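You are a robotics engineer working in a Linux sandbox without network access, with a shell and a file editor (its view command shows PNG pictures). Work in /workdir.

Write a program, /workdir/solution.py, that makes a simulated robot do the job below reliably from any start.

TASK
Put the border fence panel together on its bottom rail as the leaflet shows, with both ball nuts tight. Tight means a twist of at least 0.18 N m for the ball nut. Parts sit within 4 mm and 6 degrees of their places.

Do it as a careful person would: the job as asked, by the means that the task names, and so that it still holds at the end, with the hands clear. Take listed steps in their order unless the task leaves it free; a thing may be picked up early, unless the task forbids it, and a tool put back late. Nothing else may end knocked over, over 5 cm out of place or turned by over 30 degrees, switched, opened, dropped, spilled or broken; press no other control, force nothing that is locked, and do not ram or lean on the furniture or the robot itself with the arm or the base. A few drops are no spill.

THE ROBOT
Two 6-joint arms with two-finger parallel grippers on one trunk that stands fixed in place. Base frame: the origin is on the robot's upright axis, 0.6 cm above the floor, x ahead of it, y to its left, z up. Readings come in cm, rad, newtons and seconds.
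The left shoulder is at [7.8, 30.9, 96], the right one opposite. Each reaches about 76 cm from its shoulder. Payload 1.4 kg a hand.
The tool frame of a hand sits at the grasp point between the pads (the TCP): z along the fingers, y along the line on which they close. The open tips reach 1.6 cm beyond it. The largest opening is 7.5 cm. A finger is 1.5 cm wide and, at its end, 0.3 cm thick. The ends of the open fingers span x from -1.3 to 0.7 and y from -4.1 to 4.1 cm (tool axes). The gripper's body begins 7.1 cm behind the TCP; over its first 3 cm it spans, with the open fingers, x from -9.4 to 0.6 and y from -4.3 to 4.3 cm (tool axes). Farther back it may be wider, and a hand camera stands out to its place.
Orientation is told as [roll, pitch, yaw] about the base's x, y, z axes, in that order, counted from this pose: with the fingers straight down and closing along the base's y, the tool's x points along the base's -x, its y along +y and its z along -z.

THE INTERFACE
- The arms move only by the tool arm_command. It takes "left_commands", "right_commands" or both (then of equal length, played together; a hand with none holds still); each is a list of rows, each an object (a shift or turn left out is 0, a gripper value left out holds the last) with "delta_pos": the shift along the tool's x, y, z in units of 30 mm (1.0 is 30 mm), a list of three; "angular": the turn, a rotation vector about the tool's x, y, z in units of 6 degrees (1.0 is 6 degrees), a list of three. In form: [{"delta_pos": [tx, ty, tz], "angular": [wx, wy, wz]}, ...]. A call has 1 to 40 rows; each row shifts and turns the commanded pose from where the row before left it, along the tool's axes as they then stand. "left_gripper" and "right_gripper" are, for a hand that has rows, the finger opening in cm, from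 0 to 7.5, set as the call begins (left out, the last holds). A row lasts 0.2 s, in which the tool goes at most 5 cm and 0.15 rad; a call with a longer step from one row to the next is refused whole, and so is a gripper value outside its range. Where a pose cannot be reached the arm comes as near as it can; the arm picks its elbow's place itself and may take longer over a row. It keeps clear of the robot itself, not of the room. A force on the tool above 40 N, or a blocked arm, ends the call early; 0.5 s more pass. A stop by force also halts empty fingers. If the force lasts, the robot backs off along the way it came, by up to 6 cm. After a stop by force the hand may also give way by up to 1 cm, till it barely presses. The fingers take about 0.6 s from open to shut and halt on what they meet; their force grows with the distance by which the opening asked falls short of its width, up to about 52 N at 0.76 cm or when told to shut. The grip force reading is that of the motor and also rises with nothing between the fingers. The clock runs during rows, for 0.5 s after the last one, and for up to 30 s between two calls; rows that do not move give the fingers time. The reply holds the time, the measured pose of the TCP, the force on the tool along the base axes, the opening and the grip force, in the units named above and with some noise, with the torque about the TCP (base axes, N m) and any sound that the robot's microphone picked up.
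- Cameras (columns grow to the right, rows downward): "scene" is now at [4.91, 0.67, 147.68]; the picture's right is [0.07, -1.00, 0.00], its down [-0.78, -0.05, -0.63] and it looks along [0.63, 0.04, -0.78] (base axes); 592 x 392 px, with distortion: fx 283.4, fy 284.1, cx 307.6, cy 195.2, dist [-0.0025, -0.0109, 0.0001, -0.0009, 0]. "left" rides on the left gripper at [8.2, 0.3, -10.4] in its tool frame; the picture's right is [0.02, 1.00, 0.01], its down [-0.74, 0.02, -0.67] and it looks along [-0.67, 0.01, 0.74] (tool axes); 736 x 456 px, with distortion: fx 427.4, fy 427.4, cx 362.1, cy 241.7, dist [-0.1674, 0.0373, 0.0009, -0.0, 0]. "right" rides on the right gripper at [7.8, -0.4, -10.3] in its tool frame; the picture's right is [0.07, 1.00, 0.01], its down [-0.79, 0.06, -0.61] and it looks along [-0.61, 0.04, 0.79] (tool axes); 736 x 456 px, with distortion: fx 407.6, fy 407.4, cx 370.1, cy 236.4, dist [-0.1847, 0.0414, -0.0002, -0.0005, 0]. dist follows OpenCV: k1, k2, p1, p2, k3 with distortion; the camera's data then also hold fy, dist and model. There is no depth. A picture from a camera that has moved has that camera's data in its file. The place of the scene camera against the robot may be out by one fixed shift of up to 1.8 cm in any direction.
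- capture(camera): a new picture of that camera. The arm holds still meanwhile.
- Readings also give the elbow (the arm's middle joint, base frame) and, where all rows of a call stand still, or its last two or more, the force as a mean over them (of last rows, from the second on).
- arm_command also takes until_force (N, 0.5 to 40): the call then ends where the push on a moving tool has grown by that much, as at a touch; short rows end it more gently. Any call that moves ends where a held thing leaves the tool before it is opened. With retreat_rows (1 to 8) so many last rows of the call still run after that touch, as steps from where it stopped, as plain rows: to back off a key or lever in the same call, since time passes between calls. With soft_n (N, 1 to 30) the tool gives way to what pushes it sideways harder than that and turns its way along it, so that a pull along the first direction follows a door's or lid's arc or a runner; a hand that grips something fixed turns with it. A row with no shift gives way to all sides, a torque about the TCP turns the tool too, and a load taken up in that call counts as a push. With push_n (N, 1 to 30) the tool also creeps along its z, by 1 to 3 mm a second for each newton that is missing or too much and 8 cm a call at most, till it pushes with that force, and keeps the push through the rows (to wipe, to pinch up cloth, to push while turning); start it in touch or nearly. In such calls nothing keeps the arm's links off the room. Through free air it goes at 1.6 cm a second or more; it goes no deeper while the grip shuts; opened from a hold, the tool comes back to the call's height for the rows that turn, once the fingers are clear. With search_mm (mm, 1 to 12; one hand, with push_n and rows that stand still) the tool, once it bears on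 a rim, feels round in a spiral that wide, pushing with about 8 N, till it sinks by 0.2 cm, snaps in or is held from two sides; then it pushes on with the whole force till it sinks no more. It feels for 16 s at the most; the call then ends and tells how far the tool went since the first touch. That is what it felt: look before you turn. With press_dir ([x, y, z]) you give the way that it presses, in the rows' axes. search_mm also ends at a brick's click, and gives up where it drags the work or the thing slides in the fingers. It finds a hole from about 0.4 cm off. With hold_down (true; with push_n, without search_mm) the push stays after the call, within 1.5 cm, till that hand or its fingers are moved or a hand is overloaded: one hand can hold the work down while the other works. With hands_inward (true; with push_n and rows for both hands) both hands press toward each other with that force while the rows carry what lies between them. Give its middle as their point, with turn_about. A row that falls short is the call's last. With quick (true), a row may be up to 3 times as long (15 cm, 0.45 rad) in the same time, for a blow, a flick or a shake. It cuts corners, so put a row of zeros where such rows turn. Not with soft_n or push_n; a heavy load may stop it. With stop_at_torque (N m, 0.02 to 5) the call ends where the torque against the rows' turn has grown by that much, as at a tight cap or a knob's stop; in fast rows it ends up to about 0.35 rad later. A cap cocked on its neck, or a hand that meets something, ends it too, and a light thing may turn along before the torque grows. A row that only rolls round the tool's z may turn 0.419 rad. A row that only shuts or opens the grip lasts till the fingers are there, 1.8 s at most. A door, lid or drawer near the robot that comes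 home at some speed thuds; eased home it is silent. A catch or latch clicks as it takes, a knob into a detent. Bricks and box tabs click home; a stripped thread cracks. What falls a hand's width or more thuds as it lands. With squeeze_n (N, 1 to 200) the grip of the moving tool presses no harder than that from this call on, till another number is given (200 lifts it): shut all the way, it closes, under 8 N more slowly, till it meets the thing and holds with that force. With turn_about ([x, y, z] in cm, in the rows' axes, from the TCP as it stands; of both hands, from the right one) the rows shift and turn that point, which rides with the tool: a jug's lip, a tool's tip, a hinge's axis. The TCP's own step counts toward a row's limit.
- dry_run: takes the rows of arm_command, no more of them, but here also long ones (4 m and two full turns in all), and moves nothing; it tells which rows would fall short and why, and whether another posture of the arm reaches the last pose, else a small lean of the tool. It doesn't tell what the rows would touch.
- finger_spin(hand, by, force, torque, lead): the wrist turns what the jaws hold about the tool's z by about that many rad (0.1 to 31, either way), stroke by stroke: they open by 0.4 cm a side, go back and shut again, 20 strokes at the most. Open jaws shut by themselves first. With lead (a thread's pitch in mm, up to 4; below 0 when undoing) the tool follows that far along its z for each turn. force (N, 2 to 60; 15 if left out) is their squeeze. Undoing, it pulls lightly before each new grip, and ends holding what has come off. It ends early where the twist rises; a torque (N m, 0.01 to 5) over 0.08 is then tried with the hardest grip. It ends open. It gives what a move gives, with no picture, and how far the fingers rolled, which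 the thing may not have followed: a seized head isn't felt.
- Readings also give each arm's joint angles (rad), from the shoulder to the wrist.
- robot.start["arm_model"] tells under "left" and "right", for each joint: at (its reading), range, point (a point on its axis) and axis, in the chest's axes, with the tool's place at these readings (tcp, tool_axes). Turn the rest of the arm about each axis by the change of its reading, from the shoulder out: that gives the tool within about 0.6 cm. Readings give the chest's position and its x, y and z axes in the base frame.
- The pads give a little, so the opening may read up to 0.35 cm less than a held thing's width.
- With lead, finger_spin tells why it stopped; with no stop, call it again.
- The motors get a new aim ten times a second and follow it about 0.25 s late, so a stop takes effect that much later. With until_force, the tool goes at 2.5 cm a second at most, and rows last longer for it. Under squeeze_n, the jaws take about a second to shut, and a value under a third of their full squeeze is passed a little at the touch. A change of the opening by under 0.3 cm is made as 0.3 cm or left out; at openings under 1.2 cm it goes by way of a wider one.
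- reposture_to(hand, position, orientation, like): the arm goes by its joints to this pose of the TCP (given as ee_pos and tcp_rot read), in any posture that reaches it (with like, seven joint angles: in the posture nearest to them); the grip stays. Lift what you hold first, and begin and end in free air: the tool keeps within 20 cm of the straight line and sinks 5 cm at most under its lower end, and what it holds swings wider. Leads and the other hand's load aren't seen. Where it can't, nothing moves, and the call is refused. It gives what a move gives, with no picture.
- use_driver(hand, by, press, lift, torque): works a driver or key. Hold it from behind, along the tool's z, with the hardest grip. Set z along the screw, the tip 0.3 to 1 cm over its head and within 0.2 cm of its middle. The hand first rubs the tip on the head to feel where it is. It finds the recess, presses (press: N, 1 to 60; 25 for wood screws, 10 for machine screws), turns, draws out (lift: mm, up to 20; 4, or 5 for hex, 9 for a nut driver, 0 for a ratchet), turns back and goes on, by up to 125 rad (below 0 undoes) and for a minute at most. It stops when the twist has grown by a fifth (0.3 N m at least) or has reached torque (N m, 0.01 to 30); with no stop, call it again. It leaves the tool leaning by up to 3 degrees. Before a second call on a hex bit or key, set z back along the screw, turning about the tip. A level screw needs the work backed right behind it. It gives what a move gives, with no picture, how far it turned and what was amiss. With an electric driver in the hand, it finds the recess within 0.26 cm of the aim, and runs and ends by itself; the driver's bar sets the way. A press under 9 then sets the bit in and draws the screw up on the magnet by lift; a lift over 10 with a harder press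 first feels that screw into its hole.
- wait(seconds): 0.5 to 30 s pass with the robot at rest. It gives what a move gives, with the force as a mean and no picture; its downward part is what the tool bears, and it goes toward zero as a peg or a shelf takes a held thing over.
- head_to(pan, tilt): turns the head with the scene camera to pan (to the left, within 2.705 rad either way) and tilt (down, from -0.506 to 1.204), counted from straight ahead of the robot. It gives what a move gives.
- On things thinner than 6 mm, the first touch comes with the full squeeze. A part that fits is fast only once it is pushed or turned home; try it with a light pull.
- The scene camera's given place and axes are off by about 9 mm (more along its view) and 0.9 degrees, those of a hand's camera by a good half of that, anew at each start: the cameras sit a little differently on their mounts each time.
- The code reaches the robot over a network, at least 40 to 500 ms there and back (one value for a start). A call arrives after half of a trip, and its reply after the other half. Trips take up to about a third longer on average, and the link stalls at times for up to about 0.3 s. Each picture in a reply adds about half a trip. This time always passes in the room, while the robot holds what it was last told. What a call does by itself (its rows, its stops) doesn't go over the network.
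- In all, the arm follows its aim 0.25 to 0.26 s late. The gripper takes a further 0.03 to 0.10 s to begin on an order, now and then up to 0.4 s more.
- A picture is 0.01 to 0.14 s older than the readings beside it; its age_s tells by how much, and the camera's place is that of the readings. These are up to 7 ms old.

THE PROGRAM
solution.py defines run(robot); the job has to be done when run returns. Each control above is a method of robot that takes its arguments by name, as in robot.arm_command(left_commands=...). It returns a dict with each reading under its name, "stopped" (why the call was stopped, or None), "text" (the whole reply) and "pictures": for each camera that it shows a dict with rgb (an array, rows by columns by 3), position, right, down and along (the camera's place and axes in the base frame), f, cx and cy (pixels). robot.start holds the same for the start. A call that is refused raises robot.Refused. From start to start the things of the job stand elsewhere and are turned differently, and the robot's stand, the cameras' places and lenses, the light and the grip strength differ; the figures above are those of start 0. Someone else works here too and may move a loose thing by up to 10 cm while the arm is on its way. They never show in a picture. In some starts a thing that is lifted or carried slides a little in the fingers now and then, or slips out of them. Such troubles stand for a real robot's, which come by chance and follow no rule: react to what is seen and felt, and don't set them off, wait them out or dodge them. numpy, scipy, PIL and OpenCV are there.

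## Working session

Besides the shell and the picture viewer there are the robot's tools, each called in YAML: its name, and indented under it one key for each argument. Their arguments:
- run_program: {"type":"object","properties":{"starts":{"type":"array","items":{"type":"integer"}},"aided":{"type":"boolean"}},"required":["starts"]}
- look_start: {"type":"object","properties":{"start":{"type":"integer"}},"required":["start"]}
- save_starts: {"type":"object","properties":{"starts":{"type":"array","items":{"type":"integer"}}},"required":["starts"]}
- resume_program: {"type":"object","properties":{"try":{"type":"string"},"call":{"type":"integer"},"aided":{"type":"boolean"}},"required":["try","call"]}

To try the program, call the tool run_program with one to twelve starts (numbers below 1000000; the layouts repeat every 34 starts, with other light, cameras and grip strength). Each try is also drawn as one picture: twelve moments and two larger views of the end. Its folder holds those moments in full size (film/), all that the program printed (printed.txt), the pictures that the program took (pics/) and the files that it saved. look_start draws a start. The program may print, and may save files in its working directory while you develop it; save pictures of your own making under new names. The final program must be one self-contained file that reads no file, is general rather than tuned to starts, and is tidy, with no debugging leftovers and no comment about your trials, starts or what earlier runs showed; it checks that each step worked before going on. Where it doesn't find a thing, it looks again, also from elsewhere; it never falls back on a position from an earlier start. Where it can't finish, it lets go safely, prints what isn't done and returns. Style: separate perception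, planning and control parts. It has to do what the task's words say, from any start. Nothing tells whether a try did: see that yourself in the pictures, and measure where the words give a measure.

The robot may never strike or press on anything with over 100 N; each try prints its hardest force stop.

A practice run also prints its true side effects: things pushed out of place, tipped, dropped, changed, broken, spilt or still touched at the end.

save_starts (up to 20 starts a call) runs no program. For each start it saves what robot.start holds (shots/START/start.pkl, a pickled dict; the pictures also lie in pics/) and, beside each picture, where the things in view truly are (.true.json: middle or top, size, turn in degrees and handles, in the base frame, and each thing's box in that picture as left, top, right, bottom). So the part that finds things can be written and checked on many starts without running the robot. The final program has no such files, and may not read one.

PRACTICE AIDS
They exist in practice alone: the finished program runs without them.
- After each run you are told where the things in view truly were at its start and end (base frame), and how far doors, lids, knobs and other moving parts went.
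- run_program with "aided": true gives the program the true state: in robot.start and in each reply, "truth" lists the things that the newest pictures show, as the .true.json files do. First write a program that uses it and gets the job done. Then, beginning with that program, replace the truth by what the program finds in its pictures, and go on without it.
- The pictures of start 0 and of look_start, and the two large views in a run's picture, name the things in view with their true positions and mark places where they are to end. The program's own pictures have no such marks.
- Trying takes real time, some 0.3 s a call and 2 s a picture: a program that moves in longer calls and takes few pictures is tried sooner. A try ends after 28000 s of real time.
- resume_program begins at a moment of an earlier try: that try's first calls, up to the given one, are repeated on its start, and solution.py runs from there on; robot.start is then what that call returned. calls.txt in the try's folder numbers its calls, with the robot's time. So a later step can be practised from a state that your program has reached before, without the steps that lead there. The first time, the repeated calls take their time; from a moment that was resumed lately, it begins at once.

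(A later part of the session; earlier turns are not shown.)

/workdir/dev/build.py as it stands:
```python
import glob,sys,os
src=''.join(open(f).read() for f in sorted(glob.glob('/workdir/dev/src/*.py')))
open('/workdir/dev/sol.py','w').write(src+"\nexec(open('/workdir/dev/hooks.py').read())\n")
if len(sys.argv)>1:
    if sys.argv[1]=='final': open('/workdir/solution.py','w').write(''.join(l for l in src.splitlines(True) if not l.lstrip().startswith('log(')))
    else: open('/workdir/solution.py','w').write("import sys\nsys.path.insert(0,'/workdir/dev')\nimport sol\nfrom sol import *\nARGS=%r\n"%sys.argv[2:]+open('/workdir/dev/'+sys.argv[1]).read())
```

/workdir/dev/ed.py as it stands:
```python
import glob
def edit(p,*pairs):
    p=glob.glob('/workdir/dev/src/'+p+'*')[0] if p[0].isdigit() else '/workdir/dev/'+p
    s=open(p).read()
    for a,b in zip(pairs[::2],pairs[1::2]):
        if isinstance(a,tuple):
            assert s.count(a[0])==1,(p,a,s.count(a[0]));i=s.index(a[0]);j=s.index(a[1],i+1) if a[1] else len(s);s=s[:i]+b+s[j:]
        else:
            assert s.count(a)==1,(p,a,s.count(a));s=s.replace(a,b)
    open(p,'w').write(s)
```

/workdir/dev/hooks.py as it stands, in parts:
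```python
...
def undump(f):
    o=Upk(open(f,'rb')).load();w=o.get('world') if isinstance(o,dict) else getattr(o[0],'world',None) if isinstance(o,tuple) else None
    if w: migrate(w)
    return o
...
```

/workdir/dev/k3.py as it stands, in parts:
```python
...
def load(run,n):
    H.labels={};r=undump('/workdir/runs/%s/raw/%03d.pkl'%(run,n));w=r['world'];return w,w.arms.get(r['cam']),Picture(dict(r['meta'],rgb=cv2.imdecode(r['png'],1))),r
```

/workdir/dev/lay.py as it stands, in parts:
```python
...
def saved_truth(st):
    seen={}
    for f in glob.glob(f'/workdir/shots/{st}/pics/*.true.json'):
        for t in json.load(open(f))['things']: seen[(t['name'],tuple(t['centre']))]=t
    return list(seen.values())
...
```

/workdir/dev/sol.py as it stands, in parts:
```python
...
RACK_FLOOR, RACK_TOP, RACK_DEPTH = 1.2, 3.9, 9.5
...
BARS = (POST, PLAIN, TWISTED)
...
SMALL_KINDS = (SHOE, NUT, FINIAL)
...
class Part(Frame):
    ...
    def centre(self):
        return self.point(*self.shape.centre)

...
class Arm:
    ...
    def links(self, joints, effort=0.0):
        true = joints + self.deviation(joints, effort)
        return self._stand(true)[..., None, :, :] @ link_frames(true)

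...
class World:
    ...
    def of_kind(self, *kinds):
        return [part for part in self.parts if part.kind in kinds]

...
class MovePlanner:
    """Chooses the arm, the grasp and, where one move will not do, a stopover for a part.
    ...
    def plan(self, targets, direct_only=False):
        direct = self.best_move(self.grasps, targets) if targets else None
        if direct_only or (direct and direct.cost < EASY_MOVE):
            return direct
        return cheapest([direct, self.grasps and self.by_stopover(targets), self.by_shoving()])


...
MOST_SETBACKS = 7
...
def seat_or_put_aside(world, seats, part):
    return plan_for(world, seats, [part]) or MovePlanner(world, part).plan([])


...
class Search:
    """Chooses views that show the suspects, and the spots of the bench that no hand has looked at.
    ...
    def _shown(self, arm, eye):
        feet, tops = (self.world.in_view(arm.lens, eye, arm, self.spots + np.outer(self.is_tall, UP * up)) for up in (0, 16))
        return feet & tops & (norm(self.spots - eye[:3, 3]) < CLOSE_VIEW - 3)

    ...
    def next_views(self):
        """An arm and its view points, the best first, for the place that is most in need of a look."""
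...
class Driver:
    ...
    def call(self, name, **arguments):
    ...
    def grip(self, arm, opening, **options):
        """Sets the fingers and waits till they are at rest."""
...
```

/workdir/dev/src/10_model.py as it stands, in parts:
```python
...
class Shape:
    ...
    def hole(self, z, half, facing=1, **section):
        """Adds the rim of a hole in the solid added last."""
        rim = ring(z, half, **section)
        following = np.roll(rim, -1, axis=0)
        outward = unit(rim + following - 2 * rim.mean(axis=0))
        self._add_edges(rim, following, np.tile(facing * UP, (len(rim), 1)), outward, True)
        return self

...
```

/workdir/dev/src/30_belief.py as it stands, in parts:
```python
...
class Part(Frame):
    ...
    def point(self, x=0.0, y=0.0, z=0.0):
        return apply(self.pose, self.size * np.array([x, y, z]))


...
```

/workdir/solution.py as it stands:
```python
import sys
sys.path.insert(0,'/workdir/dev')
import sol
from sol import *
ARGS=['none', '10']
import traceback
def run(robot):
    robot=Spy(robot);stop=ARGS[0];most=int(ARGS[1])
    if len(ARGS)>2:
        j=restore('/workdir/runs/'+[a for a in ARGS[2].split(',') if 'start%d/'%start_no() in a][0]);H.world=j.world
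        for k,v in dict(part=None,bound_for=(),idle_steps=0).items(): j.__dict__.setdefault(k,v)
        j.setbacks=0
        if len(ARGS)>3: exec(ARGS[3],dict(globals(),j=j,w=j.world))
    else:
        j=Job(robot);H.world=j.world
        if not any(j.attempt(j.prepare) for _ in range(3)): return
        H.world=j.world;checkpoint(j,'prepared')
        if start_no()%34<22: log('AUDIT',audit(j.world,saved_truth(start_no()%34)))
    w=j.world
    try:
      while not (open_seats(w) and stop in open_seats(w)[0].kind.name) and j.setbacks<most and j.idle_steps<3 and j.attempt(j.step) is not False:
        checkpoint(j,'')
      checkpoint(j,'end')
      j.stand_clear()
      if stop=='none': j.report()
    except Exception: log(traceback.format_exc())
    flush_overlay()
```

```bash
cd /workdir/dev; python3 - <<'E'
from ed import edit
edit('10','.hole(0, 0.49, -1, sides=12)','.hole(0, 0.46, -1, sides=12)')
edit('80','''        self.part, self.bound_for = None, ()
''','''        self.part, self.bound_for, self.tries_in_grip = None, (), 0
''','''        move.part.setbacks += 0.25 * (not move.target.seat)
''','''        self.tries_in_grip = (self.tries_in_grip + 1) * move.part.is_held
        move.part.setbacks += 0.25 * (not move.target.seat)
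''','''    def step(self):
''','''    def move_for_load(self):
        """A small part that will not go on is put down, to be taken in a new grip."""
        world, part = self.world, self.world.load
        needs_new_grip = part.kind in SMALL_KINDS and self.tries_in_grip >= 2
        return (needs_new_grip and MovePlanner(world, part).plan([])
                or seat_or_put_aside(world, self.bound_for * (part.setbacks < MOST_SETBACKS), part))

    def step(self):
''','''            move = seat_or_put_aside(world, self.bound_for * (world.load.setbacks < MOST_SETBACKS), world.load)
''','''            move = self.move_for_load()
''')
E
python3 build.py; cat k3.py; cat > t11.py <<'E'
from k3 import *
import time
w,arm,pic,r=load('044_start7',14)
w.has_seen_pickets=False
print([(p.kind.name,p.certainty,p.centre.round()) for p in w.of_kind(*BARS)])
import glob
for n in range(14):
    o=undump('/workdir/runs/044_start7/raw/%03d.pkl'%n)
    if o['cam']=='scene': sn=n
_,_,scene,_=load('044_start7',sn)
s=Search(w,scene)
for i in range(4):
    t=time.time();a,v=s.next_views();print(a.name,len(v),time.time()-t, s.weights[s.is_tall])
    if v:
        eye=a.links(v[0])[6]@a.camera.local; print(eye[:3,3], s._shown(a,eye)[s.is_tall])
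print(s.spots[s.is_tall])
print([(t['name'],t['centre']) for t in saved_truth(7) if 'picket' in t['name'] and 'shoe' not in t['name']])
E
OMP_NUM_THREADS=1 python3 t11.py
```

```text
from sol import *
import sys
def load(run,n):
    H.labels={};r=undump('/workdir/runs/%s/raw/%03d.pkl'%(run,n));w=r['world'];return w,w.arms.get(r['cam']),Picture(dict(r['meta'],rgb=cv2.imdecode(r['png'],1))),r
[('plain picket', 0, array([21., -5., 76.])), ('end post', 2, array([43., 31., 85.])), ('plain picket', 2, array([53., 19., 85.])), ('twisted picket', 2, array([53., 30., 86.])), ('twisted picket', 2, array([50., 26., 86.])), ('end post', 1, array([44., 23., 85.]))]
left 30 0.9190173149108887 [ 7.5  7.5  0.   0.   0.  15.   0.   0. ]
[29.97 47.13 95.92] [False False  True False False  True False False]
right 30 1.0603294372558594 [ 7.5  7.5  0.   0.   0.  15.   0.   0. ]
[ 21.51 -17.98 101.9 ] [False False False False False False False False]
right 30 0.9721505641937256 [ 7.5  7.5  0.   0.   0.  15.   0.   0. ]
[ 40.17 -39.3  100.23] [False False False False False False False False]
right 30 1.0416581630706787 [ 7.5  7.5  0.   0.   0.  15.   0.   0. ]
[ 17.07 -18.32 106.71] [False False False False False False False False]
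[[49.62 35.87 80.67]
 [55.39 36.07 80.66]
 [49.81 30.3  80.66]
 [55.58 30.5  80.66]
 [50.   24.73 80.66]
 [55.76 24.92 80.65]
 [50.19 19.16 80.65]
 [55.95 19.35 80.65]]
[('plain picket', [50.0, 35.7, 85.2]), ('twisted picket', [52.8, 30.4, 86.2]), ('twisted picket', [50.5, 26.3, 86.2]), ('plain picket', [53.2, 19.2, 85.2])]
```

```bash
cd /workdir/dev; python3 - <<'E'
from ed import edit
edit('55','point(x, RACK_DEPTH + y, 6)','point(x, RACK_DEPTH + y, 16)','UP * up)) for up in (0, 16))','UP * up)) for up in (-11, 5))',
'such spots count only if seen up to its top.','such spots count only if seen at full height.')
E
python3 build.py; OMP_NUM_THREADS=1 python3 t11.py; grep -n "def in_view" -A14 src/30_belief.py; grep -n CLOSE_VIEW src/* | head -3
```

```text
[('plain picket', 0, array([21., -5., 76.])), ('end post', 2, array([43., 31., 85.])), ('plain picket', 2, array([53., 19., 85.])), ('twisted picket', 2, array([53., 30., 86.])), ('twisted picket', 2, array([50., 26., 86.])), ('end post', 1, array([44., 23., 85.]))]
left 30 0.8876683712005615 [ 7.5  7.5  0.   0.   0.  15.   0.   0. ]
[ 39.97  36.41 111.11] [ True  True  True  True False False False False]
right 30 1.0265793800354004 [ 7.5  7.5  0.   0.   0.  15.   0.   0. ]
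[ 19.86 -16.69  98.41] [False False False False False False False False]
right 30 0.9277713298797607 [ 7.5  7.5  0.   0.   0.  15.   0.   0. ]
[ 45.58 -16.12  95.56] [False False False False False False False False]
right 30 1.0307438373565674 [ 7.5  7.5  0.   0.   0.  15.   0.   0. ]
[ 27.58 -34.07  97.05] [False False False False False False False False]
[[49.63 35.87 90.28]
 [55.39 36.06 90.28]
 [49.81 30.29 90.27]
 [55.58 30.49 90.27]
 [50.   24.72 90.27]
 [55.77 24.92 90.27]
 [50.19 19.15 90.27]
 [55.95 19.34 90.26]]
[('plain picket', [50.0, 35.7, 85.2]), ('twisted picket', [52.8, 30.4, 86.2]), ('twisted picket', [50.5, 26.3, 86.2]), ('plain picket', [53.2, 19.2, 85.2])]
446:    def in_view(self, lens, eye, owner, points, ignore=()):
447-        seen = apply(inverse(eye), points)
448-        return lens.shows(seen) & ~self.screen(eye, owner, ignore).hides(seen)
449-
450-    def has_close_view(self, arm, point, ignore=()):
451-        eye = arm.camera.pose
452-        return norm(point - eye[:3, 3]) < 33 and self.in_view(arm.lens, eye, arm, point[None], ignore)[0]
453-
454-    def share_in_view(self, lens, eye, owner, part, ignore=()):
455-        """How much of a part a camera sees. A bar cannot be told without its top."""
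456-        shape = part.shape
457-        points = apply(part.pose, np.r_[shape.core, [UP * (shape.extent[2] + 0.5)]] * part.size)
458-        shown = self.in_view(lens, eye, owner, points, [part, *ignore])
459-        return shown[:-1].mean() * (shown[-1] or part.kind not in BARS)
460-
src/40_finder.py:7:CLOSE_VIEW = 42.0
src/40_finder.py:130:        return spots[norm(spots - eye) < CLOSE_VIEW + kind.shape.extent.max() / 2] if self.is_close else spots
src/40_finder.py:217:        is_near = not self.is_close or norm(part.centre - self.camera.pose[:3, 3]) < CLOSE_VIEW
```

```bash
cd /workdir/dev; python3 build.py final; cd ..; python3 -m py_compile solution.py; grep -nE "rel_truth|traceback|log\(" solution.py; awk 'length>125' solution.py | wc -l; wc solution.py; python3 -m pyflakes solution.py 2>&1 | head
```

```text
1239:        light = np.log(picture.sample(pixels) + 15)
2174:                cost = holds.drawbacks[0] + 0.15 * norm(end.pose[:3, 3] - self.part.point()) + 6 - np.log(onward)
6
  3332  19624 170573 solution.py
python3.13: No module named pyflakes
```

run_program:
  starts: [7,38]

```text
start 7: the program ran to its end; ended at 1503 s after 835 calls; force stops 0; side effects: none; picture: runs/045_start7/film.png
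truly, at the start (base frame, cm): bottom rail middle [46.5, -5.5, 76.7], turned -90.0 degrees; picket shoe middle [47.4, 43.9, 75.8], turned 54.0 degrees; plain picket middle [50.0, 35.7, 85.2], turned 103.0 degrees; bud finial middle [53.9, -34.4, 78.8], turned -46.0 degrees; picket shoe middle [44.8, 55.9, 75.8], turned -17.0 degrees; twisted picket middle [52.8, 30.4, 86.2], turned -176.0 degrees; bud finial middle [28.9, -37.6, 78.8], turned 132.0 degrees; picket shoe middle [73.1, 37.2, 75.8], turned -85.0 degrees; twisted picket middle [50.5, 26.3, 86.2], turned 12.0 degrees; bud finial middle [37.6, -35.7, 78.8], turned 120.0 degrees; picket shoe middle [26.5, 2.5, 75.8], turned -156.0 degrees; plain picket middle [53.2, 19.2, 85.2], turned 98.0 degrees; bud finial middle [48.6, -51.4, 78.8], turned -86.0 degrees; end post middle [43.7, 31.1, 84.5], turned 92.0 degrees; end post middle [44.0, 23.4, 84.5], turned 92.0 degrees; punched top rail middle [42.6, -26.7, 77.6], turned -12.0 degrees
truly, at the end (base frame, cm): bottom rail middle [46.5, -5.5, 76.7], turned -90.0 degrees; picket shoe middle [46.5, -2.8, 79.3], turned 0.0 degrees; plain picket middle [46.4, -13.6, 85.5], turned 90.0 degrees; bud finial middle [46.5, -2.8, 98.1], turned -1.0 degrees; picket shoe middle [46.4, -8.3, 79.3], turned -90.0 degrees; twisted picket middle [46.5, -8.2, 86.5], turned 180.0 degrees; bud finial middle [46.4, -8.2, 98.1], turned 90.0 degrees; picket shoe middle [46.4, -13.6, 79.3], turned -90.0 degrees; twisted picket middle [46.5, -2.9, 86.5], turned 0.0 degrees; bud finial middle [46.4, -13.6, 96.2], turned 90.0 degrees; picket shoe middle [46.5, 2.5, 79.3], turned -90.0 degrees; plain picket middle [46.5, 2.5, 85.5], turned 90.0 degrees; bud finial middle [46.5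, 2.5, 96.2], turned -90.0 degrees; end post middle [46.5, 7.9, 84.8], turned -2.0 degrees; end post middle [46.4, -19.0, 84.8], turned 88.0 degrees; punched top rail middle [46.5, -5.6, 91.9], turned 90.0 degrees
The panel is together and both ball nuts are tight.

start 38: the program ran to its end; ended at 2318 s after 1247 calls; force stops 0; side effects: none; picture: runs/045_start38/film.png
truly, at the start (base frame, cm): bottom rail middle [40.2, 8.5, 75.3], turned -66.0 degrees; picket shoe middle [24.8, 23.6, 74.4], turned -32.0 degrees; plain picket middle [40.5, 48.6, 83.7], turned 92.0 degrees; bud finial middle [41.0, -41.2, 76.5], turned 43.0 degrees; picket shoe middle [47.9, 46.7, 74.4], turned 66.0 degrees; twisted picket middle [43.4, 41.6, 84.6], turned 11.0 degrees; bud finial middle [25.9, -29.4, 77.3], turned 123.0 degrees; picket shoe middle [25.1, 11.9, 74.4], turned -68.0 degrees; twisted picket middle [41.8, 37.7, 84.6], turned 2.0 degrees; bud finial middle [37.3, -26.7, 77.3], turned 33.0 degrees; picket shoe middle [25.1, 50.0, 75.3], turned -109.0 degrees; plain picket middle [42.4, 32.3, 83.7], turned 97.0 degrees; bud finial middle [66.6, -33.0, 76.5], turned 91.0 degrees; end post middle [32.1, 43.2, 83.0], turned 98.0 degrees; end post middle [33.0, 35.7, 83.0], turned -175.0 degrees; punched top rail middle [38.6, -15.9, 76.0], turned 0.0 degrees
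truly, at the end (base frame, cm): bottom rail middle [40.2, 8.5, 75.3], turned -66.0 degrees; picket shoe middle [41.9, 4.3, 77.8], turned -65.0 degrees; plain picket middle [37.0, 15.8, 84.0], turned 114.0 degrees; bud finial middle [39.1, 11.0, 96.4], turned 24.0 degrees; picket shoe middle [43.5, 1.3, 77.8], turned 24.0 degrees; twisted picket middle [41.3, 6.1, 84.9], turned -65.0 degrees; bud finial middle [41.3, 6.2, 96.4], turned 115.0 degrees; picket shoe middle [39.2, 11.0, 77.8], turned -65.0 degrees; twisted picket middle [39.2, 11.0, 84.9], turned -66.0 degrees; bud finial middle [37.0, 15.8, 94.5], turned 114.0 degrees; picket shoe middle [37.0, 15.8, 77.8], turned -156.0 degrees; plain picket middle [43.5, 1.3, 84.0], turned 114.0 degrees; bud finial middle [43.5, 1.3, 94.5], turned 114.0 degrees; end post middle [45.6, -3.5, 83.3], turned 23.0 degrees; end post middle [34.8, 20.6, 83.3], turned 112.0 degrees; punched top rail middle [40.2, 8.6, 90.2], turned -66.0 degrees
Setback: the picket shoe is not in the fingers.
Setback: the fingers do not get round the picket shoe.
Setback: the twisted picket does not go in.
Setback: the twisted picket does not go in.
Setback: the twisted picket does not go in.
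Setback: the ball nut does not come tight.
The panel is together and both ball nuts are tight.
```

```bash
cd /workdir/runs/045_start38; ls; ls pics | wc -l; ls pics | head; cat printed.txt | head; sed -n 1,5p calls.txt | cut -c1-200; cd /workdir/dev; sed -n '/def engage/,/def bring/p' src/70_skills.py
```

```text
calls.txt
film
film.png
pics
printed.txt
solution.py
520
000_left.json
000_left.png
000_right.json
000_right.png
000_scene.json
000_scene.png
007_scene.json
007_scene.png
010_left.json
010_left.png
Setback: the picket shoe is not in the fingers.
Setback: the fingers do not get round the picket shoe.
Setback: the twisted picket does not go in.
Setback: the twisted picket does not go in.
Setback: the twisted picket does not go in.
Setback: the ball nut does not come tight.
The panel is together and both ball nuts are tight.
1 1.2 s wait
2 7.7 s arm_command
3 12.9 s arm_command
4 14.0 s wait
5 14.3 s capture
    def engage(self, arm, mates, axes):
        """Lowers the load till its mates have entered each other."""
        driver, part = self.driver, arm.load
        span = max(abs(mate.point[0]) for mate in mates)
        tolerances = np.minimum(MATING, (1, 1, 1, 1, 1, 0.12 / (span + 1)))
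        is_watched, (entry, play) = part.kind not in BARS, (0.1, 0.45) if part.kind is NUT else (0.4, 0.9)

        def middle():
            return np.mean([mate.here for mate in mates], axis=0)

        def is_in():
            self.check_grip(arm)
            if is_watched:
                part.loosen(SLIP, arm.pose)
                self.eyes.look(watcher, *things)
            gaps = np.array([mate.here - mate.there for mate in mates])
            log('   depth', *gaps, (arm.command - arm.joints - driver.trails[arm].lead(arm.joints, 0)) * 1e3)
            return gaps[:, Z].max() < -entry and norm(gaps[:, :2]).max() < play

        for attempt in range(4):
            if attempt or is_watched or mates[0].doubt > 0.13:
                driver.glide(arm, self.aim(mates, axes, 0.9))
                watcher, things = self.confirm(arm, mates, 0.1 / (1 + attempt))
                log('doubt', mates[0].doubt, rel_truth(part))
            if part.kind is POST:
                diagonal = self.world.rail.pose[:3, :2] @ (np.sign(mates[0].base_point[0]), -(-1) ** attempt) / 2 ** 0.5
                tools = corner_first(self.aim(mates, axes, 0), mates[0].there, diagonal)
                driver.glide(arm, tools[0])
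                driver.settle(arm, tools[0], middle(), tolerances, 5)
                driver.press(arm, tools, middle(), np.outer(np.arange(len(tools)) > 6, 1.5 * diagonal)
                             - np.outer(np.arange(len(tools)) > 2, 2 * UP))
            else:
                driver.settle(arm, self.aim(mates, axes, 0.6), middle(), tolerances, 5)
                driver.glide(arm, self.aim(mates, axes, -0.7), 0.3, free=False)
            if is_in():
                return
            tool = self.aim(mates, axes, -0.4)
            driver.press(arm, spiral(tool, middle(), 0.35, 0.3 / (span + 6)), middle(), -2.5 * UP)
            if is_in():
                return
            part.loosen(SLIP, arm.pose)
            self.world.rail.loosen(NUDGE)
        raise Setback(f"the {part.kind.name} does not go in")

    def let_go(self, arm, station, opening):
        part = arm.load
        self.driver.relax(arm)
        part.seat = station.seat
        part.ride_on(self.world.rail if part.seat else self.world.table)
        self.driver.grip(arm, max(opening, arm.opening + 1.0))
        if part.kind is SHOE or not part.seat:
            part.come_to_rest(station.pose)
        part.loosen(SETTLING)
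        if part.seat:
            self.world.rail.loosen(NUDGE)
        self.driver.glide(arm, standoff(part.kind, arm.pose), 1.0)

    def bring(self, arm, tool):
```

View /workdir/runs/045_start38/film.png

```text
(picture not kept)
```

```bash
cd /workdir/runs/045_start38; ls pics/*png | sed 's/pics\///;s/.png//' | sort -n | awk -F_ '$1>100 && $1<520{printf "%s%s ", $1, substr($2,1,1)}'; cat /workdir/dev/sheet.py
```

```text
102l 106l 109l 119l 125l 133l 134s 137l 146l 150l 158l 159s 162l 170s 173l 182l 186l 192l 193s 196l 202l 206l 211l 212s 215l 224l 227l 230r 243l 244s 247l 255l 260l 263r 266r 280l 281s 284l 293l 297l 300r 313l 314s 317l 326l 329r 334l 337r 340r 351l 354r 357r 368l 371r 374r 384l 387r 391r 404l 407r 411r 422l 425r 428r 440l 443r 446r 458l 461r 464r 477l 480r 484r 487l 490r 493r 502l 503r 506r 510r import sys,cv2,numpy as np,glob
# sheet.py dir cols width idx...
d=sys.argv[1];cols=int(sys.argv[2]);w=int(sys.argv[3]);idx=[]
for a in sys.argv[4:]:
    if '-' in a: x,y=a.split('-');idx+=range(int(x),int(y)+1)
    else: idx.append(int(a))
ims=[]
for i in idx:
    f=glob.glob(f'{d}/p{i:03d}*.*')
    if not f: continue
    im=cv2.resize(cv2.imread(f[0]),(w,int(w*456/736)),interpolation=cv2.INTER_AREA if w<736 else cv2.INTER_CUBIC);cv2.putText(im,f[0].split('/')[-1][1:-4],(3,14),0,.5,(0,255,255),1);ims.append(im)
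while len(ims)%cols: ims.append(ims[0]*0)
cv2.imwrite('/workdir/tmp/a.png',np.vstack([np.hstack(ims[i:i+cols]) for i in range(0,len(ims),cols)]))
```

```bash
cd /workdir/dev; cat > sh3.py <<'E'
import sys,cv2,numpy as np,glob
# sh3.py run cols width call..   (pics of a final-build run)
d='/workdir/runs/'+sys.argv[1]+'/pics';cols=int(sys.argv[2]);w=int(sys.argv[3]);ims=[]
for i in sys.argv[4:]:
    f=glob.glob(f'{d}/{int(i):03d}_*.png')
    im=cv2.resize(cv2.imread(f[0]),(w,int(w*456/736)),interpolation=cv2.INTER_AREA if w<736 else cv2.INTER_CUBIC);cv2.putText(im,f[0].split('/')[-1][:-4],(3,14),0,.5,(0,255,255),1);ims.append(im)
while len(ims)%cols: ims.append(ims[0]*0)
cv2.imwrite('/workdir/tmp/a.png',np.vstack([np.hstack(ims[i:i+cols]) for i in range(0,len(ims),cols)]))
E
python3 sh3.py 045_start38 3 600 211 300 326 329 334 337 340 351 354 371 407 428
```

```text
(no output)
```

View /workdir/tmp/a.png

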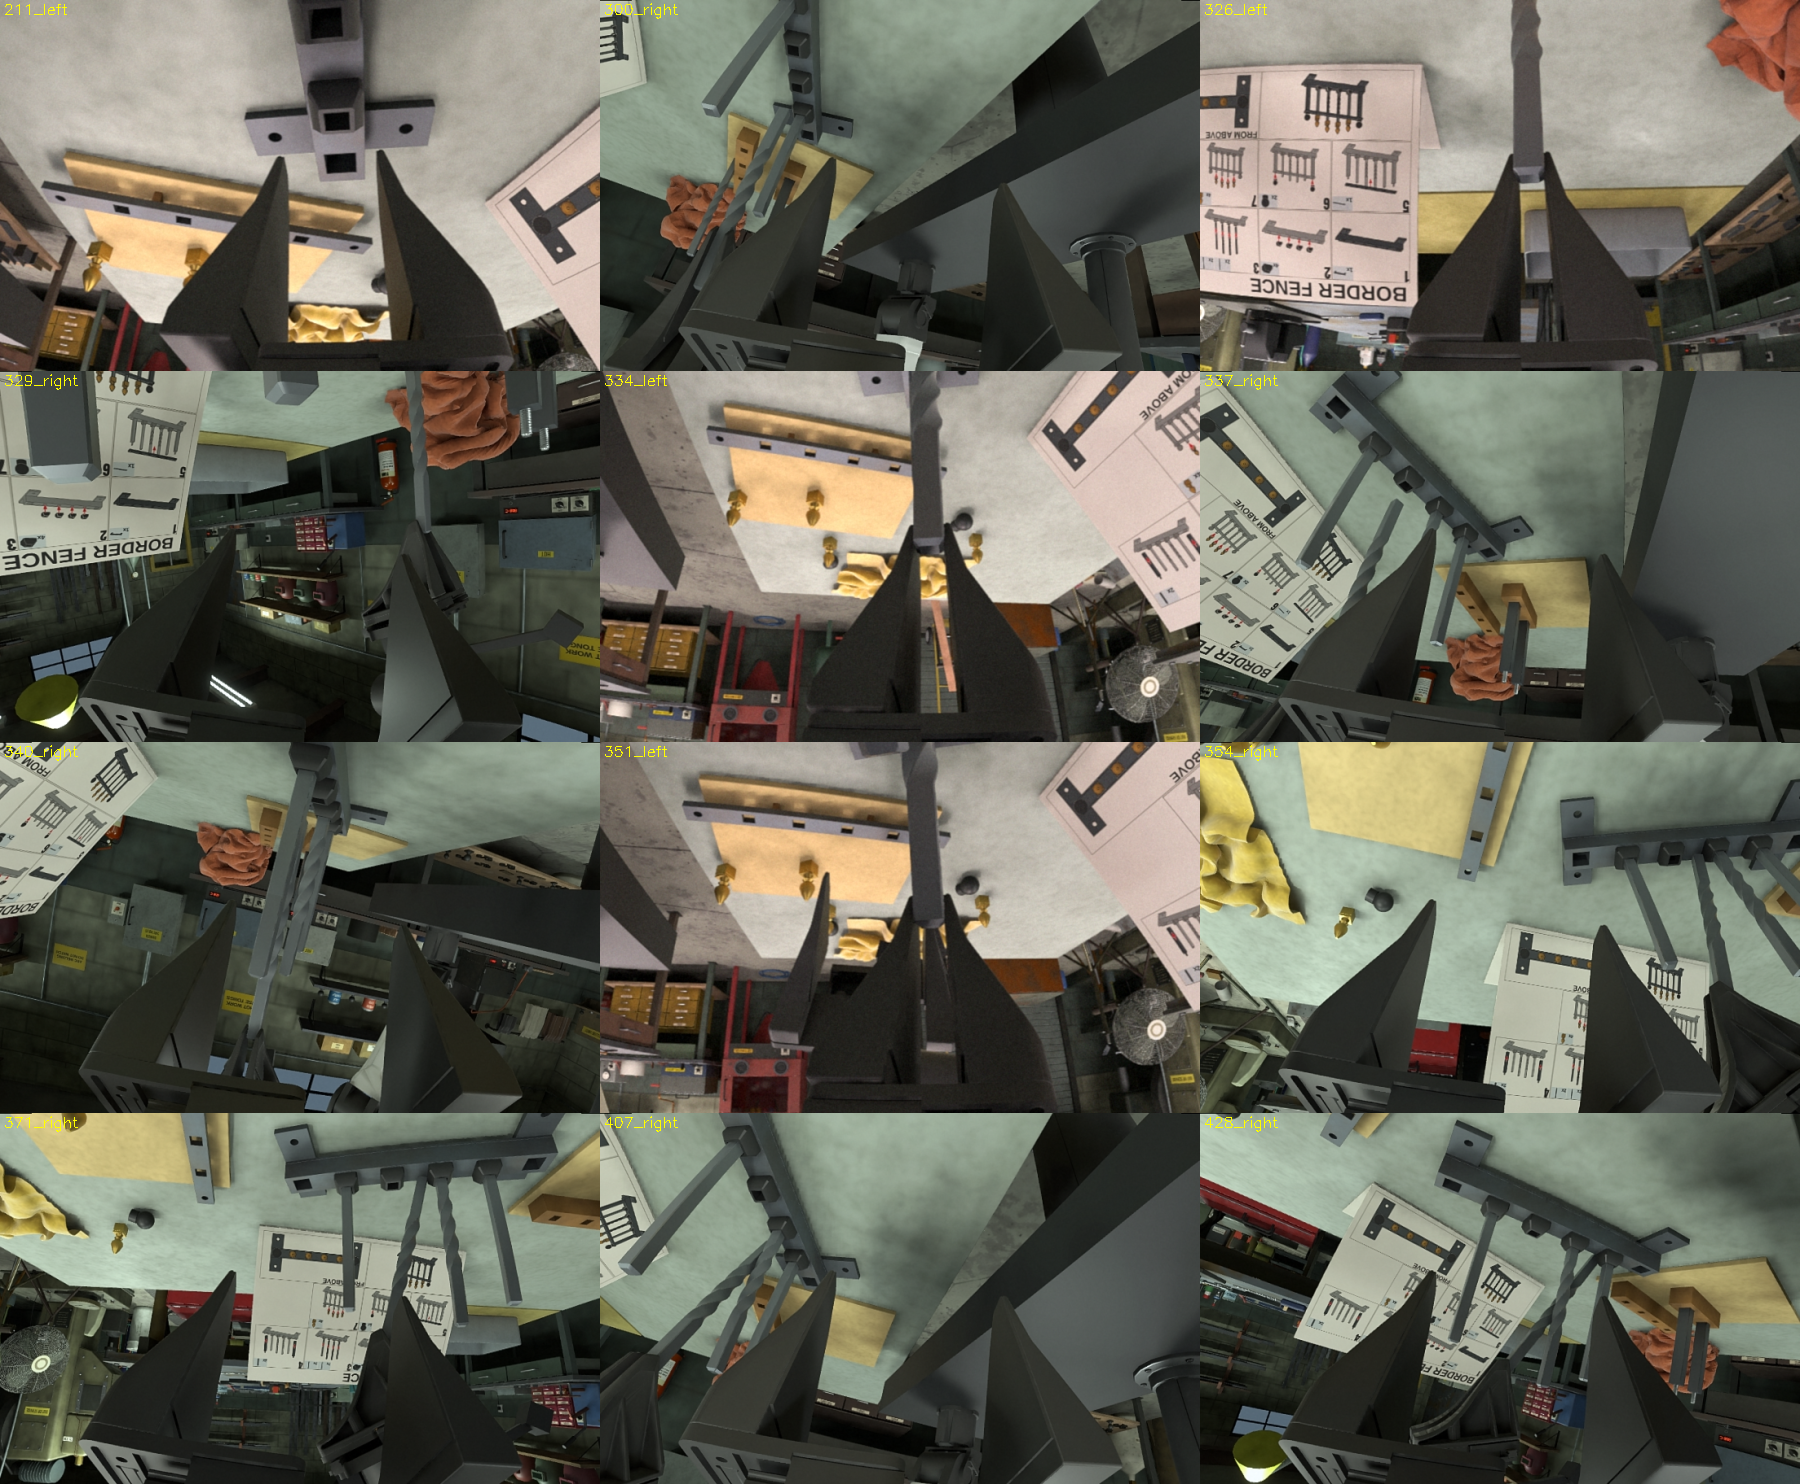

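```bash
cd /workdir/dev; sed -n 95,526p src/30_belief.py
```

```text
        return self.world.size_of(self.kind)

    @property
    def centre(self):
        return self.point(*self.shape.centre)

    @property
    def is_held(self):
        return isinstance(self.parent, Arm)

    @property
    def is_loose(self):
        return self.kind in LOOSE_KINDS and not (self.seat or self.is_held)

    @property
    def is_locked(self):
        """Whether it is kept in its seat by a part fitted later, or by its own thread."""
        keepers = {SHOE: (PLAIN, TWISTED), TOP_RAIL: (NUT,), **dict.fromkeys(BARS, (TOP_RAIL,))}.get(self.kind, ())
        seats = [other.seat for other in self.world.of_kind(*keepers) if other.seat and self.seat]
        return self.is_tight or any(self.kind is not SHOE or seat.x == self.seat.x for seat in seats)

    def upset(self, far):
        """Admits that it may have slid in the fingers, or been pushed along the bench, by about so far.
        A small part may also turn in the fingers, or lean on the edge of a board."""
        is_small = self.kind in SMALL_KINDS
        if self.is_held:
            self.loosen(far * np.array([0.6, 0.03, 0.6, 0.03, 0.2, 0.03]), self.parent.pose)
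            self.loosen([0, 0, 0, 0, 0, 0.25 * far * is_small])
        else:
            tipping = 0.25 * far * (is_small and self.is_loose and abs(self.world.inside_boards(self.centre)) < 2.5)
            turning = min(2 * far / self.shape.extent[0], 0.3 if self.kind in FIXTURES else 0.5)
            self.loosen([far, far, 0.01 + tipping, 0.001 + tipping, 0.001 + tipping, turning], shift(*self.centre))

    def come_to_rest(self, place):
        """It has sunk to the height and the lean of this pose, about where it was."""
        middle = shift(*self.centre)
        offset = to_twist(inverse(middle) @ self.pose @ inverse(place) @ middle)
        resting = middle @ from_twist(offset * (1, 1, 0, 0, 0, 1)) @ inverse(middle) @ place
        self.local = inverse(self.parent.pose) @ resting
        self.upset(0.3 * abs(offset[Z]))

    def point(self, x=0.0, y=0.0, z=0.0):
        return apply(self.pose, self.size * np.array([x, y, z]))


class Arm:
    """Where an arm truly is, given its readings and its estimated errors.

    Each joint is off by a constant, by sag under gravity, by flex under the motor's effort,
    by backlash, by more near full stretch, and by a little jitter that is new at each move.
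    The foot seems shifted by so much that fingers pointing down are about where they are read.
    """

    def __init__(self, world, name, reply, shot):
        self.world, self.name = world, name
        self.nominal_foot = shift(6, 30 * SIDES[name], 96)
        self.foot = Frame(world, self.nominal_foot @ turn(Y, -0.015), FOOT_SPREAD)
        self.errors = np.array([[0] * 6, [0, 0, 0, 0.006, 0.006, 0], [-0.06] * 6, [-0.002] * 6, [0] * 6, [0] * 6], float)
        self.slot = world.allot(self, np.ravel([
            [0.01, 0.01, 0.012, 0.065, 0.03, 0.045], [0, 0.001, 0.002, 0.006, 0.008, 0.008],
            [0.06] * 6, [0.002] * 6, [0.03] * 6, [JITTER] * 6]))
        usual = shift(42, 25 * SIDES[name], 85) @ FINGERS_DOWN
        self.joints = self.command = solve_joints(inverse(self.nominal_foot) @ usual)
        world.constrain(self.sensitivity()[:3], apply(inverse(self.pose), usual[:3, 3]), [0.4, 0.4, 0.2])
        self.command, self.lens = None, Picture(shot)
        self.read(reply)
        mount = inverse(self.nominal_foot @ forward(self.joints)) @ self.lens.told_pose
        self.camera = Frame(world, mount, [0.45, 0.45, 0.55, 0.005, 0.005, 0.005], self)

    def read(self, reply):
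        axes = Rotation.from_euler("xyz", reply[f"{self.name}_tcp_rot"]).as_matrix()
        tool = inverse(self.nominal_foot) @ pose(axes, reply[f"{self.name}_ee_pos"]) @ FINGERS_DOWN
        side, raw = SIDES[self.name], reply[f"{self.name}_joint angles"]
        joints = np.array([-side * raw[0], raw[1], raw[3] - QUARTER, raw[4], side * (raw[5] - QUARTER), -side * raw[6]])
        links, weights = link_frames(joints), np.repeat([0.05, 0.5], 3)
        twists = joint_twists(links, links[6]) * weights[:, None]
        miss = to_twist(inverse(links[6]) @ tool) * weights
        joints += np.linalg.solve(twists.T @ twists + np.eye(6), twists.T @ miss).clip(-0.002, 0.002)
        if self.command is None:
            self.command = joints
        else:
            self._renew_jitter(np.abs(joints - self.joints))
        self.joints = joints
        self.opening = reply[f"{self.name}_finger_gap"]
        self.force = np.array(reply.get(f"{self.name}_mean force", reply[f"{self.name}_ft_force"]))
        self.moment = np.array(reply[f"{self.name}_moment"])

    def _renew_jitter(self, travel):
        kept = np.exp(-np.maximum(travel - 0.001, 0) / 0.08)
        slot = np.arange(self.slot.stop - 6, self.slot.stop)
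        covariance = self.world.covariance
        covariance[slot, :] *= kept[:, None]
        covariance[:, slot] *= kept
        covariance[slot, slot] += (1 - kept ** 2) * JITTER ** 2
        self.errors[-1] *= kept

    def _stretch(self, joints):
        """The share of the foot's seeming shift that is lost, since a nearly straight elbow cannot account for it."""
        half_bend = (joints[..., 2] - STRAIGHT_ELBOW) / 2
        x, y, z = (self.foot.pose - self.nominal_foot)[:3, 3]
        bearing, slant = joints[..., 0], joints[..., 1] + half_bend
        outward = (x * np.cos(bearing) + y * np.sin(bearing)) * np.sin(slant) + z * np.cos(slant)
        utmost = np.maximum(half_bend - np.copysign(LARGEST_ELBOW_ERROR / 2, outward), 0)
        possible = FULL_SPAN * np.abs(np.cos(utmost) - np.cos(half_bend))
        return np.maximum(1 - possible / (np.abs(outward) + 1e-6), 0)

    def _stand(self, joints):
        lost = np.multiply.outer((self.nominal_foot - self.foot.pose)[:2, 3], self._stretch(joints))
        return shift(*lost) @ self.foot.pose

    def _error_terms(self, joints, effort):
        sag, ones = gravity_torques(joints), np.ones_like(joints)
        backlash = np.tanh(effort / 0.004 - sag / 0.05)
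        return np.stack([ones, sag, effort * ones, backlash, self._stretch(joints)[..., None] * ones, ones], axis=-2)

    def deviation(self, joints, effort=0.0):
        return (self._error_terms(joints, effort) * self.errors).sum(axis=-2)

    def links(self, joints, effort=0.0):
        true = joints + self.deviation(joints, effort)
        return self._stand(true)[..., None, :, :] @ link_frames(true)

    @property
    def effort(self):
        return np.clip(self.command - self.joints, -0.08, 0.08)

    @property
    def pose(self):
        return self.links(self.joints, self.effort)[6]

    @property
    def load(self):
        return next((part for part in self.world.parts if part.parent is self), None)

    def solve(self, tool):
        """The joint readings at which the tool truly has this pose."""
        true = solve_joints(inverse(self.foot.pose) @ tool)
        far = self._stretch(true) > 0
        for _ in range(5 * far.any()):
            true[far] = solve_joints(inverse(self._stand(true[far])) @ tool[far])
        return true - self.deviation(true)

    def joint_room(self, joints):
        """Distance to the stretched elbow or to the nearest limit, which holds for the read and the true angles."""
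        offsets = self.errors[0]
        room = np.minimum(joints + offsets.clip(max=0) - JOINT_LOW, JOINT_HIGH - joints - offsets.clip(min=0))
        return np.nan_to_num(np.minimum(room.min(axis=-1), (joints[..., 2] + 1.2) / 3), nan=-1.0)

    def upset(self, far):
        """Admits that the hand may be off by about so far in this posture."""
        slot = np.arange(self.slot.stop - 6, self.slot.stop)
        self.world.covariance[slot, slot] += (0.008 * far) ** 2

    def sensitivity(self):
        links = self.links(self.joints, self.effort)
        rows = adjoint(inverse(links[6]) @ self.foot.pose) @ self.foot.sensitivity()
        twists = joint_twists(links, links[6])
        rows[:, self.slot] = np.hstack([twists * term for term in self._error_terms(self.joints, self.effort)])
        return rows

    def correct(self, change):
        self.errors += change.reshape(self.errors.shape)

    def spheres(self, joints, opening, cargo=None):
        """Centres and radii of spheres that cover the arm, and a cargo given in tool axes."""
        hand = hand_spheres(opening, self.camera.local)
        if cargo is not None:
            hand = np.r_[hand, cargo]
        links = self.links(joints)
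        frames = links[..., LINK_SPHERES[:, 0].astype(int), :3, :]
        on_links = np.einsum("...kij,kj->...ki", frames[..., :3], LINK_SPHERES[:, 1:4]) + frames[..., 3]
        on_hand = hand[:, :3] @ np.swapaxes(links[..., 6, :3, :3], -1, -2) + links[..., 6, None, :3, 3]
        return np.concatenate([on_links, on_hand], axis=-2), np.r_[LINK_SPHERES[:, 4], hand[:, 3]]


class KitSize:
    """The factor by which all parts differ from their nominal size."""

    def __init__(self, world):
        self.value = 1.0
        self.slot = world.allot(self, [0.04])

    def correct(self, change):
        self.value *= np.exp(change[0])


class World:
    """All that is known about where things are, with one joint covariance."""
    has_seen_pickets = False

    def __init__(self):
        self.covariance = np.zeros((0, 0))
        self.members, self.parts, self.clutter, self.hunches = [], [], [], []
        self.arms, self.head, self.rail, self.front, self.clue = {}, None, None, None, None
        self.kit = KitSize(self)
        self.table = Frame(self, shift(z=USUAL_BENCH_HEIGHT), [0, 0, 1.5, 0.002, 0.002, 0])

    @property
    def size(self):
        return self.kit.value

    @property
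    def bench(self):
        return self.table.pose[2, 3]

    def size_of(self, kind):
        return 1.0 if kind is LEAFLET else self.size

    def allot(self, member, spread):
        start = len(self.covariance)
        self.covariance = np.pad(self.covariance, (0, len(spread)))
        self.covariance[start:, start:] = np.diag(np.square(spread))
        self.members.append(member)
        return slice(start, start + len(spread))

    def forget(self, part):
        self.parts.remove(part)
        self.members.remove(part)
        self.covariance = np.delete(np.delete(self.covariance, part.slot, 0), part.slot, 1)
        for member in self.members:
            if member.slot.start > part.slot.start:
                member.slot = slice(member.slot.start - 6, member.slot.stop - 6)

    @property
    def load(self):
        return next((part for part in self.parts if part.is_held), None)

    def other(self, arm):
        return next(each for each in self.arms.values() if each is not arm)

    def nearest_arm(self, point):
        return min(self.arms.values(), key=lambda arm: norm(arm.foot.pose[:3, 3] - point))

    def of_kind(self, *kinds):
        return [part for part in self.parts if part.kind in kinds]

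    def missing(self, *kinds):
        return max(0, sum(kind.count for kind in kinds) - sum(part.certainty == SURE for part in self.of_kind(*kinds)))

    @property
    def unsure(self):
        return [part for part in self.parts if part.certainty < SURE]

    @property
    def suspects(self):
        return [part for part in self.parts if part.certainty == SUSPECT]

    def inside_boards(self, points):
        """How far the points lie inside the edge of a board; negative off the boards."""
        depth = np.full(np.shape(points)[:-1], -99.0)
        for board in self.of_kind(RACK, BOARD):
            local, (low, high) = apply(inverse(board.pose), points)[..., :2], board.shape.boxes[0, :, :2] * self.size
            depth = np.maximum(depth, np.minimum(high - local, local - low).min(axis=-1))
        return depth

    def off_chocks(self, points):
        """How far the points lie from that half of the board on which the top rail's chocks stand."""
        board = self.of_kind(BOARD)[0]
        along, back, _ = np.moveaxis((points - board.centre) @ board.pose[:3, :3], -1, 0)
        side = np.sign((self.rail.centre - board.centre) @ board.pose[:3, 0])
        return np.maximum(np.abs(along * side - 7) - 3, np.abs(back) - 10)

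    def inside_bench(self, points):
        """How far the points lie inside that part of the bench on which the kit is laid out."""
        along, back, _ = np.moveaxis(apply(inverse(self.front), points), -1, 0)
        return np.minimum(68 - np.abs(along), np.minimum(back, 66 - back))

    def support(self, points):
        """Height of the bench, or of a board on it, under the points."""
        return self.bench + BOARD_THICKNESS * self.size * (self.inside_boards(points) > 0)

    def on_rail(self, x, z):
        return self.rail.pose @ shift(x * self.size, 0, z * self.size)

    def is_on_panel(self, point):
        along, across, height = apply(inverse(self.rail.pose), point) / self.size
        return abs(along) < 17 and abs(across) < 3 and height > RAIL_TOP

    def absorb(self, rows, information, pull):
        """Kalman update by evidence, in information form, on rows @ error."""
        cross = self.covariance @ rows.T
        gain = cross @ np.linalg.inv(np.eye(len(rows)) + information @ rows @ cross)
        self.covariance -= gain @ information @ cross.T
        self.covariance = (self.covariance + self.covariance.T) / 2
        change = gain @ pull
        for member in self.members:
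            member.correct(change[member.slot])

    def constrain(self, rows, misses, spreads):
        weights = np.diag(1 / np.square(spreads))
        self.absorb(np.atleast_2d(rows), weights, weights @ misses)

    @staticmethod
    def relative_rows(frame, reference):
        """The twist of a frame against a reference frame, for each unknown of the filter."""
        return frame.sensitivity() - adjoint(inverse(frame.pose) @ reference.pose) @ reference.sensitivity()

    def doubt(self, frame, reference, point):
        """Covariance, in world axes, of a point riding on a frame, against a reference frame."""
        rows = (adjoint(shift(*-point) @ frame.pose) @ self.relative_rows(frame, reference))[:3]
        return rows @ self.covariance @ rows.T

    def seize(self, arm, part):
        """The fingers have shut on a part, which now rides on the tool."""
        part.haunts, part.seat = [part.pose], None
        part.ride_on(arm)
        self.clamp(arm, part)

    def clamp(self, arm, part):
        """A held part is midway between the fingers and, unless their gap shows that they hold it over its corners,
        square to them."""
        part.clamped_at = arm.opening
        part.loosen([0.05, 0.3, 0.05, 0.04, 0.015, 0.04], arm.pose)
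        along, _, height = apply(inverse(part.local), (0, 0, 0.8))
        middle = (along * (part.kind is TOP_RAIL), 0, BALL_HEIGHT * self.size if part.kind is NUT else height)
        is_round = part.kind is NUT or (part.kind is FINIAL and height > 3)
        flat_axes = [] if is_round else [Z]
        if not is_round and (arm.opening < part.kind.width * self.size + 0.02 or part.kind is TOP_RAIL):
            flat_axes.append(np.abs(part.local[1, :2]).argmin())
            if part.kind is not TOP_RAIL:
                part.correct([0, 0, 0, 0, 0, wrap(np.arctan2(part.local[1, 1], part.local[1, 0]), QUARTER)])
        else:
            part.loosen([0, 0, 0, 0, 0, 0.12])
        middle, axes = apply(part.local, middle), part.local[:3, flat_axes].T
        rows = adjoint(shift(*-middle) @ part.local) @ self.relative_rows(part, arm)
        self.constrain(np.r_[rows[[Y]], np.cross(axes, (0, 1, 0)) @ rows[3:]],
                       -np.r_[middle[Y], axes[:, Y]], [0.03] + [0.015] * len(axes))

    def lose(self, part):
        """The part is no longer where it was; it is to be looked for near there, and at its haunts on the panel."""
        self.clue = part.centre
        places = part.haunts if part.is_held else [part.pose]
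        self.hunches += [(part.kind, place) for place in places if self.is_on_panel(apply(place, part.shape.centre))]
        self.forget(part)

    def screen(self, eye, owner, ignore=()):
        """What may block the view from the pose 'eye' of a camera on the arm 'owner'."""
        to_eye = inverse(eye)
        solids = [(to_eye @ part.pose, part.shape.slabs[int(part.kind is RACK):] * part.size, 0.06)
                  for part in self.parts if part not in ignore and part.kind is not BOARD]
        solids.append((to_eye, ROBOT_BODY.slabs[:1], 0.0))
        spheres = [np.zeros((0, 4))]
        for arm in self.arms.values():
            hand = inverse(arm.camera.local) if arm is owner else to_eye @ arm.pose
            if arm not in ignore:
                solids.append((hand, hand_shape(arm.opening).slabs, 0.1 if arm is owner else 0.3))
            if arm is not owner:
                centres, radii = arm.spheres(arm.joints, arm.opening)
                spheres.append(np.c_[apply(to_eye, centres), radii + 0.3][radii > 0.78])
        return Screen(solids, np.vstack(spheres))

    def in_view(self, lens, eye, owner, points, ignore=()):
        seen = apply(inverse(eye), points)
        return lens.shows(seen) & ~self.screen(eye, owner, ignore).hides(seen)

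    def has_close_view(self, arm, point, ignore=()):
        eye = arm.camera.pose
        return norm(point - eye[:3, 3]) < 33 and self.in_view(arm.lens, eye, arm, point[None], ignore)[0]

    def share_in_view(self, lens, eye, owner, part, ignore=()):
        """How much of a part a camera sees. A bar cannot be told without its top."""
        shape = part.shape
        points = apply(part.pose, np.r_[shape.core, [UP * (shape.extent[2] + 0.5)]] * part.size)
        shown = self.in_view(lens, eye, owner, points, [part, *ignore])
        return shown[:-1].mean() * (shown[-1] or part.kind not in BARS)

    def match(self, picture, camera, thing):
        """Fits a part, or an arm's fingers, to a picture. Changes nothing."""
        is_part = isinstance(thing, Part)
        rows = np.r_[self.relative_rows(thing, camera), np.zeros((1, len(self.covariance)))]
        rows[6, self.kit.slot] = is_part
        shape, size = (thing.shape, thing.size) if is_part else (hand_shape(thing.opening), 1.0)
        seen = inverse(camera.pose) @ thing.pose
        floor = fit_floor(seen, shape)
        screen = self.screen(camera.pose, camera.parent, [thing] + self.suspects * (camera is not self.head))
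        fit = OutlineFitter(picture, shape, seen, size, rows @ self.covariance @ rows.T + floor, screen).fit()
        if fit:
            fit.rows, fit.floor = rows, floor
        return fit

    def accept(self, fit):
        soften = np.linalg.inv(np.eye(7) + fit.information @ fit.floor)
        self.absorb(fit.rows, soften @ fit.information, soften @ fit.pull)

    def has_strayed(self, part, fit):
        """Whether a fit has settled on a neighbour of the part."""
        centre = apply(part.pose @ from_twist(fit.change), part.shape.centre * part.size)
        return any(norm(other.centre - centre) < 1.6 for other in self.parts if other is not part and other.certainty == SURE)

    def measure(self, picture, camera, thing, merit=0.55, upset=0.0):
        """Updates the filter by a sighting of enough merit, trying also if the thing was upset by so far.

        Gives the fit, or None if the thing is out of view.
        """
        fit, kept = self.match(picture, camera, thing), self.covariance.copy()
        for share, gain in ((0.25, 0.06), (1, 0.12)) if fit and upset else ():
            arms = set(self.arms.values()) & ({thing.parent} ^ {camera.parent})
            is_kept_still = thing.parent in arms or thing.is_locked
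            if fit.merit < (0.7 if is_kept_still or thing.kind in FIXTURES else 0.85):
                thing.upset(share * upset * (0.2 if is_kept_still else 1))
                for arm in arms:
                    arm.upset(share * upset)
                moved = self.match(picture, camera, thing)
                is_better = moved and moved.shown > 0.6 * fit.shown and moved.merit > max(0.62, fit.merit + gain)
                if is_better and not self.has_strayed(thing, moved):
                    fit, kept = moved, self.covariance.copy()
        self.covariance = kept
        if fit and fit.merit >= merit:
            self.accept(fit)
        return fit

    def slide_of(self, picture, camera, bar):
        """How far a bar's face runs on, with no edge across it, below where its foot is thought to be."""
        eye, half = apply(inverse(bar.pose), camera.pose[:3, 3]), bar.kind.width / 2
        face, heights = bar.pose @ turn(Z, QUARTER * round(np.arctan2(eye[Y], eye[X]) / QUARTER)), np.arange(1, -4, -0.05)
        points = apply(face, shift(half, half * np.array([[-0.4], [0], [0.4]]), heights)[..., :3, 3] * bar.size)
        shown = self.in_view(picture, camera.pose, camera.parent, points.reshape(-1, 3), [bar]).reshape(3, -1).all(axis=0)
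        pixels = picture.project(apply(inverse(camera.pose), points))
        light = np.log(picture.sample(pixels) + 15)
        span = int(np.clip(3.3 / norm(np.diff(pixels[1], axis=0)).mean(), 2, 16))
        is_end = (np.median(np.abs(light[:, span:] - light[:, :-span]).mean(axis=2), axis=0) > 0.08) | ~shown[span:]
        return 0.25 - heights[is_end.argmax() + span // 2]

    def tie(self, part, camera, fit):
        """Notes no more of a sighting than the part's heading, and that it lies on that line of sight."""
        eye, axes = camera.pose[:3, 3], part.pose[:3, :3]
        sight = apply(part.pose @ from_twist(fit.change), part.shape.centre * part.size) - eye
        spot = eye + sight * (part.centre - eye)[2] / sight[2]
        place = shift(*spot) @ turn(Z, axes[2] @ fit.change[3:6]) @ shift(*-part.centre) @ part.pose
        part.local = inverse(part.parent.pose) @ place
        across = np.linalg.svd((sight @ axes)[None])[2][1:]
        self.constrain(across @ self.relative_rows(part, camera)[:3], [0, 0], [0.4, 0.4])
```

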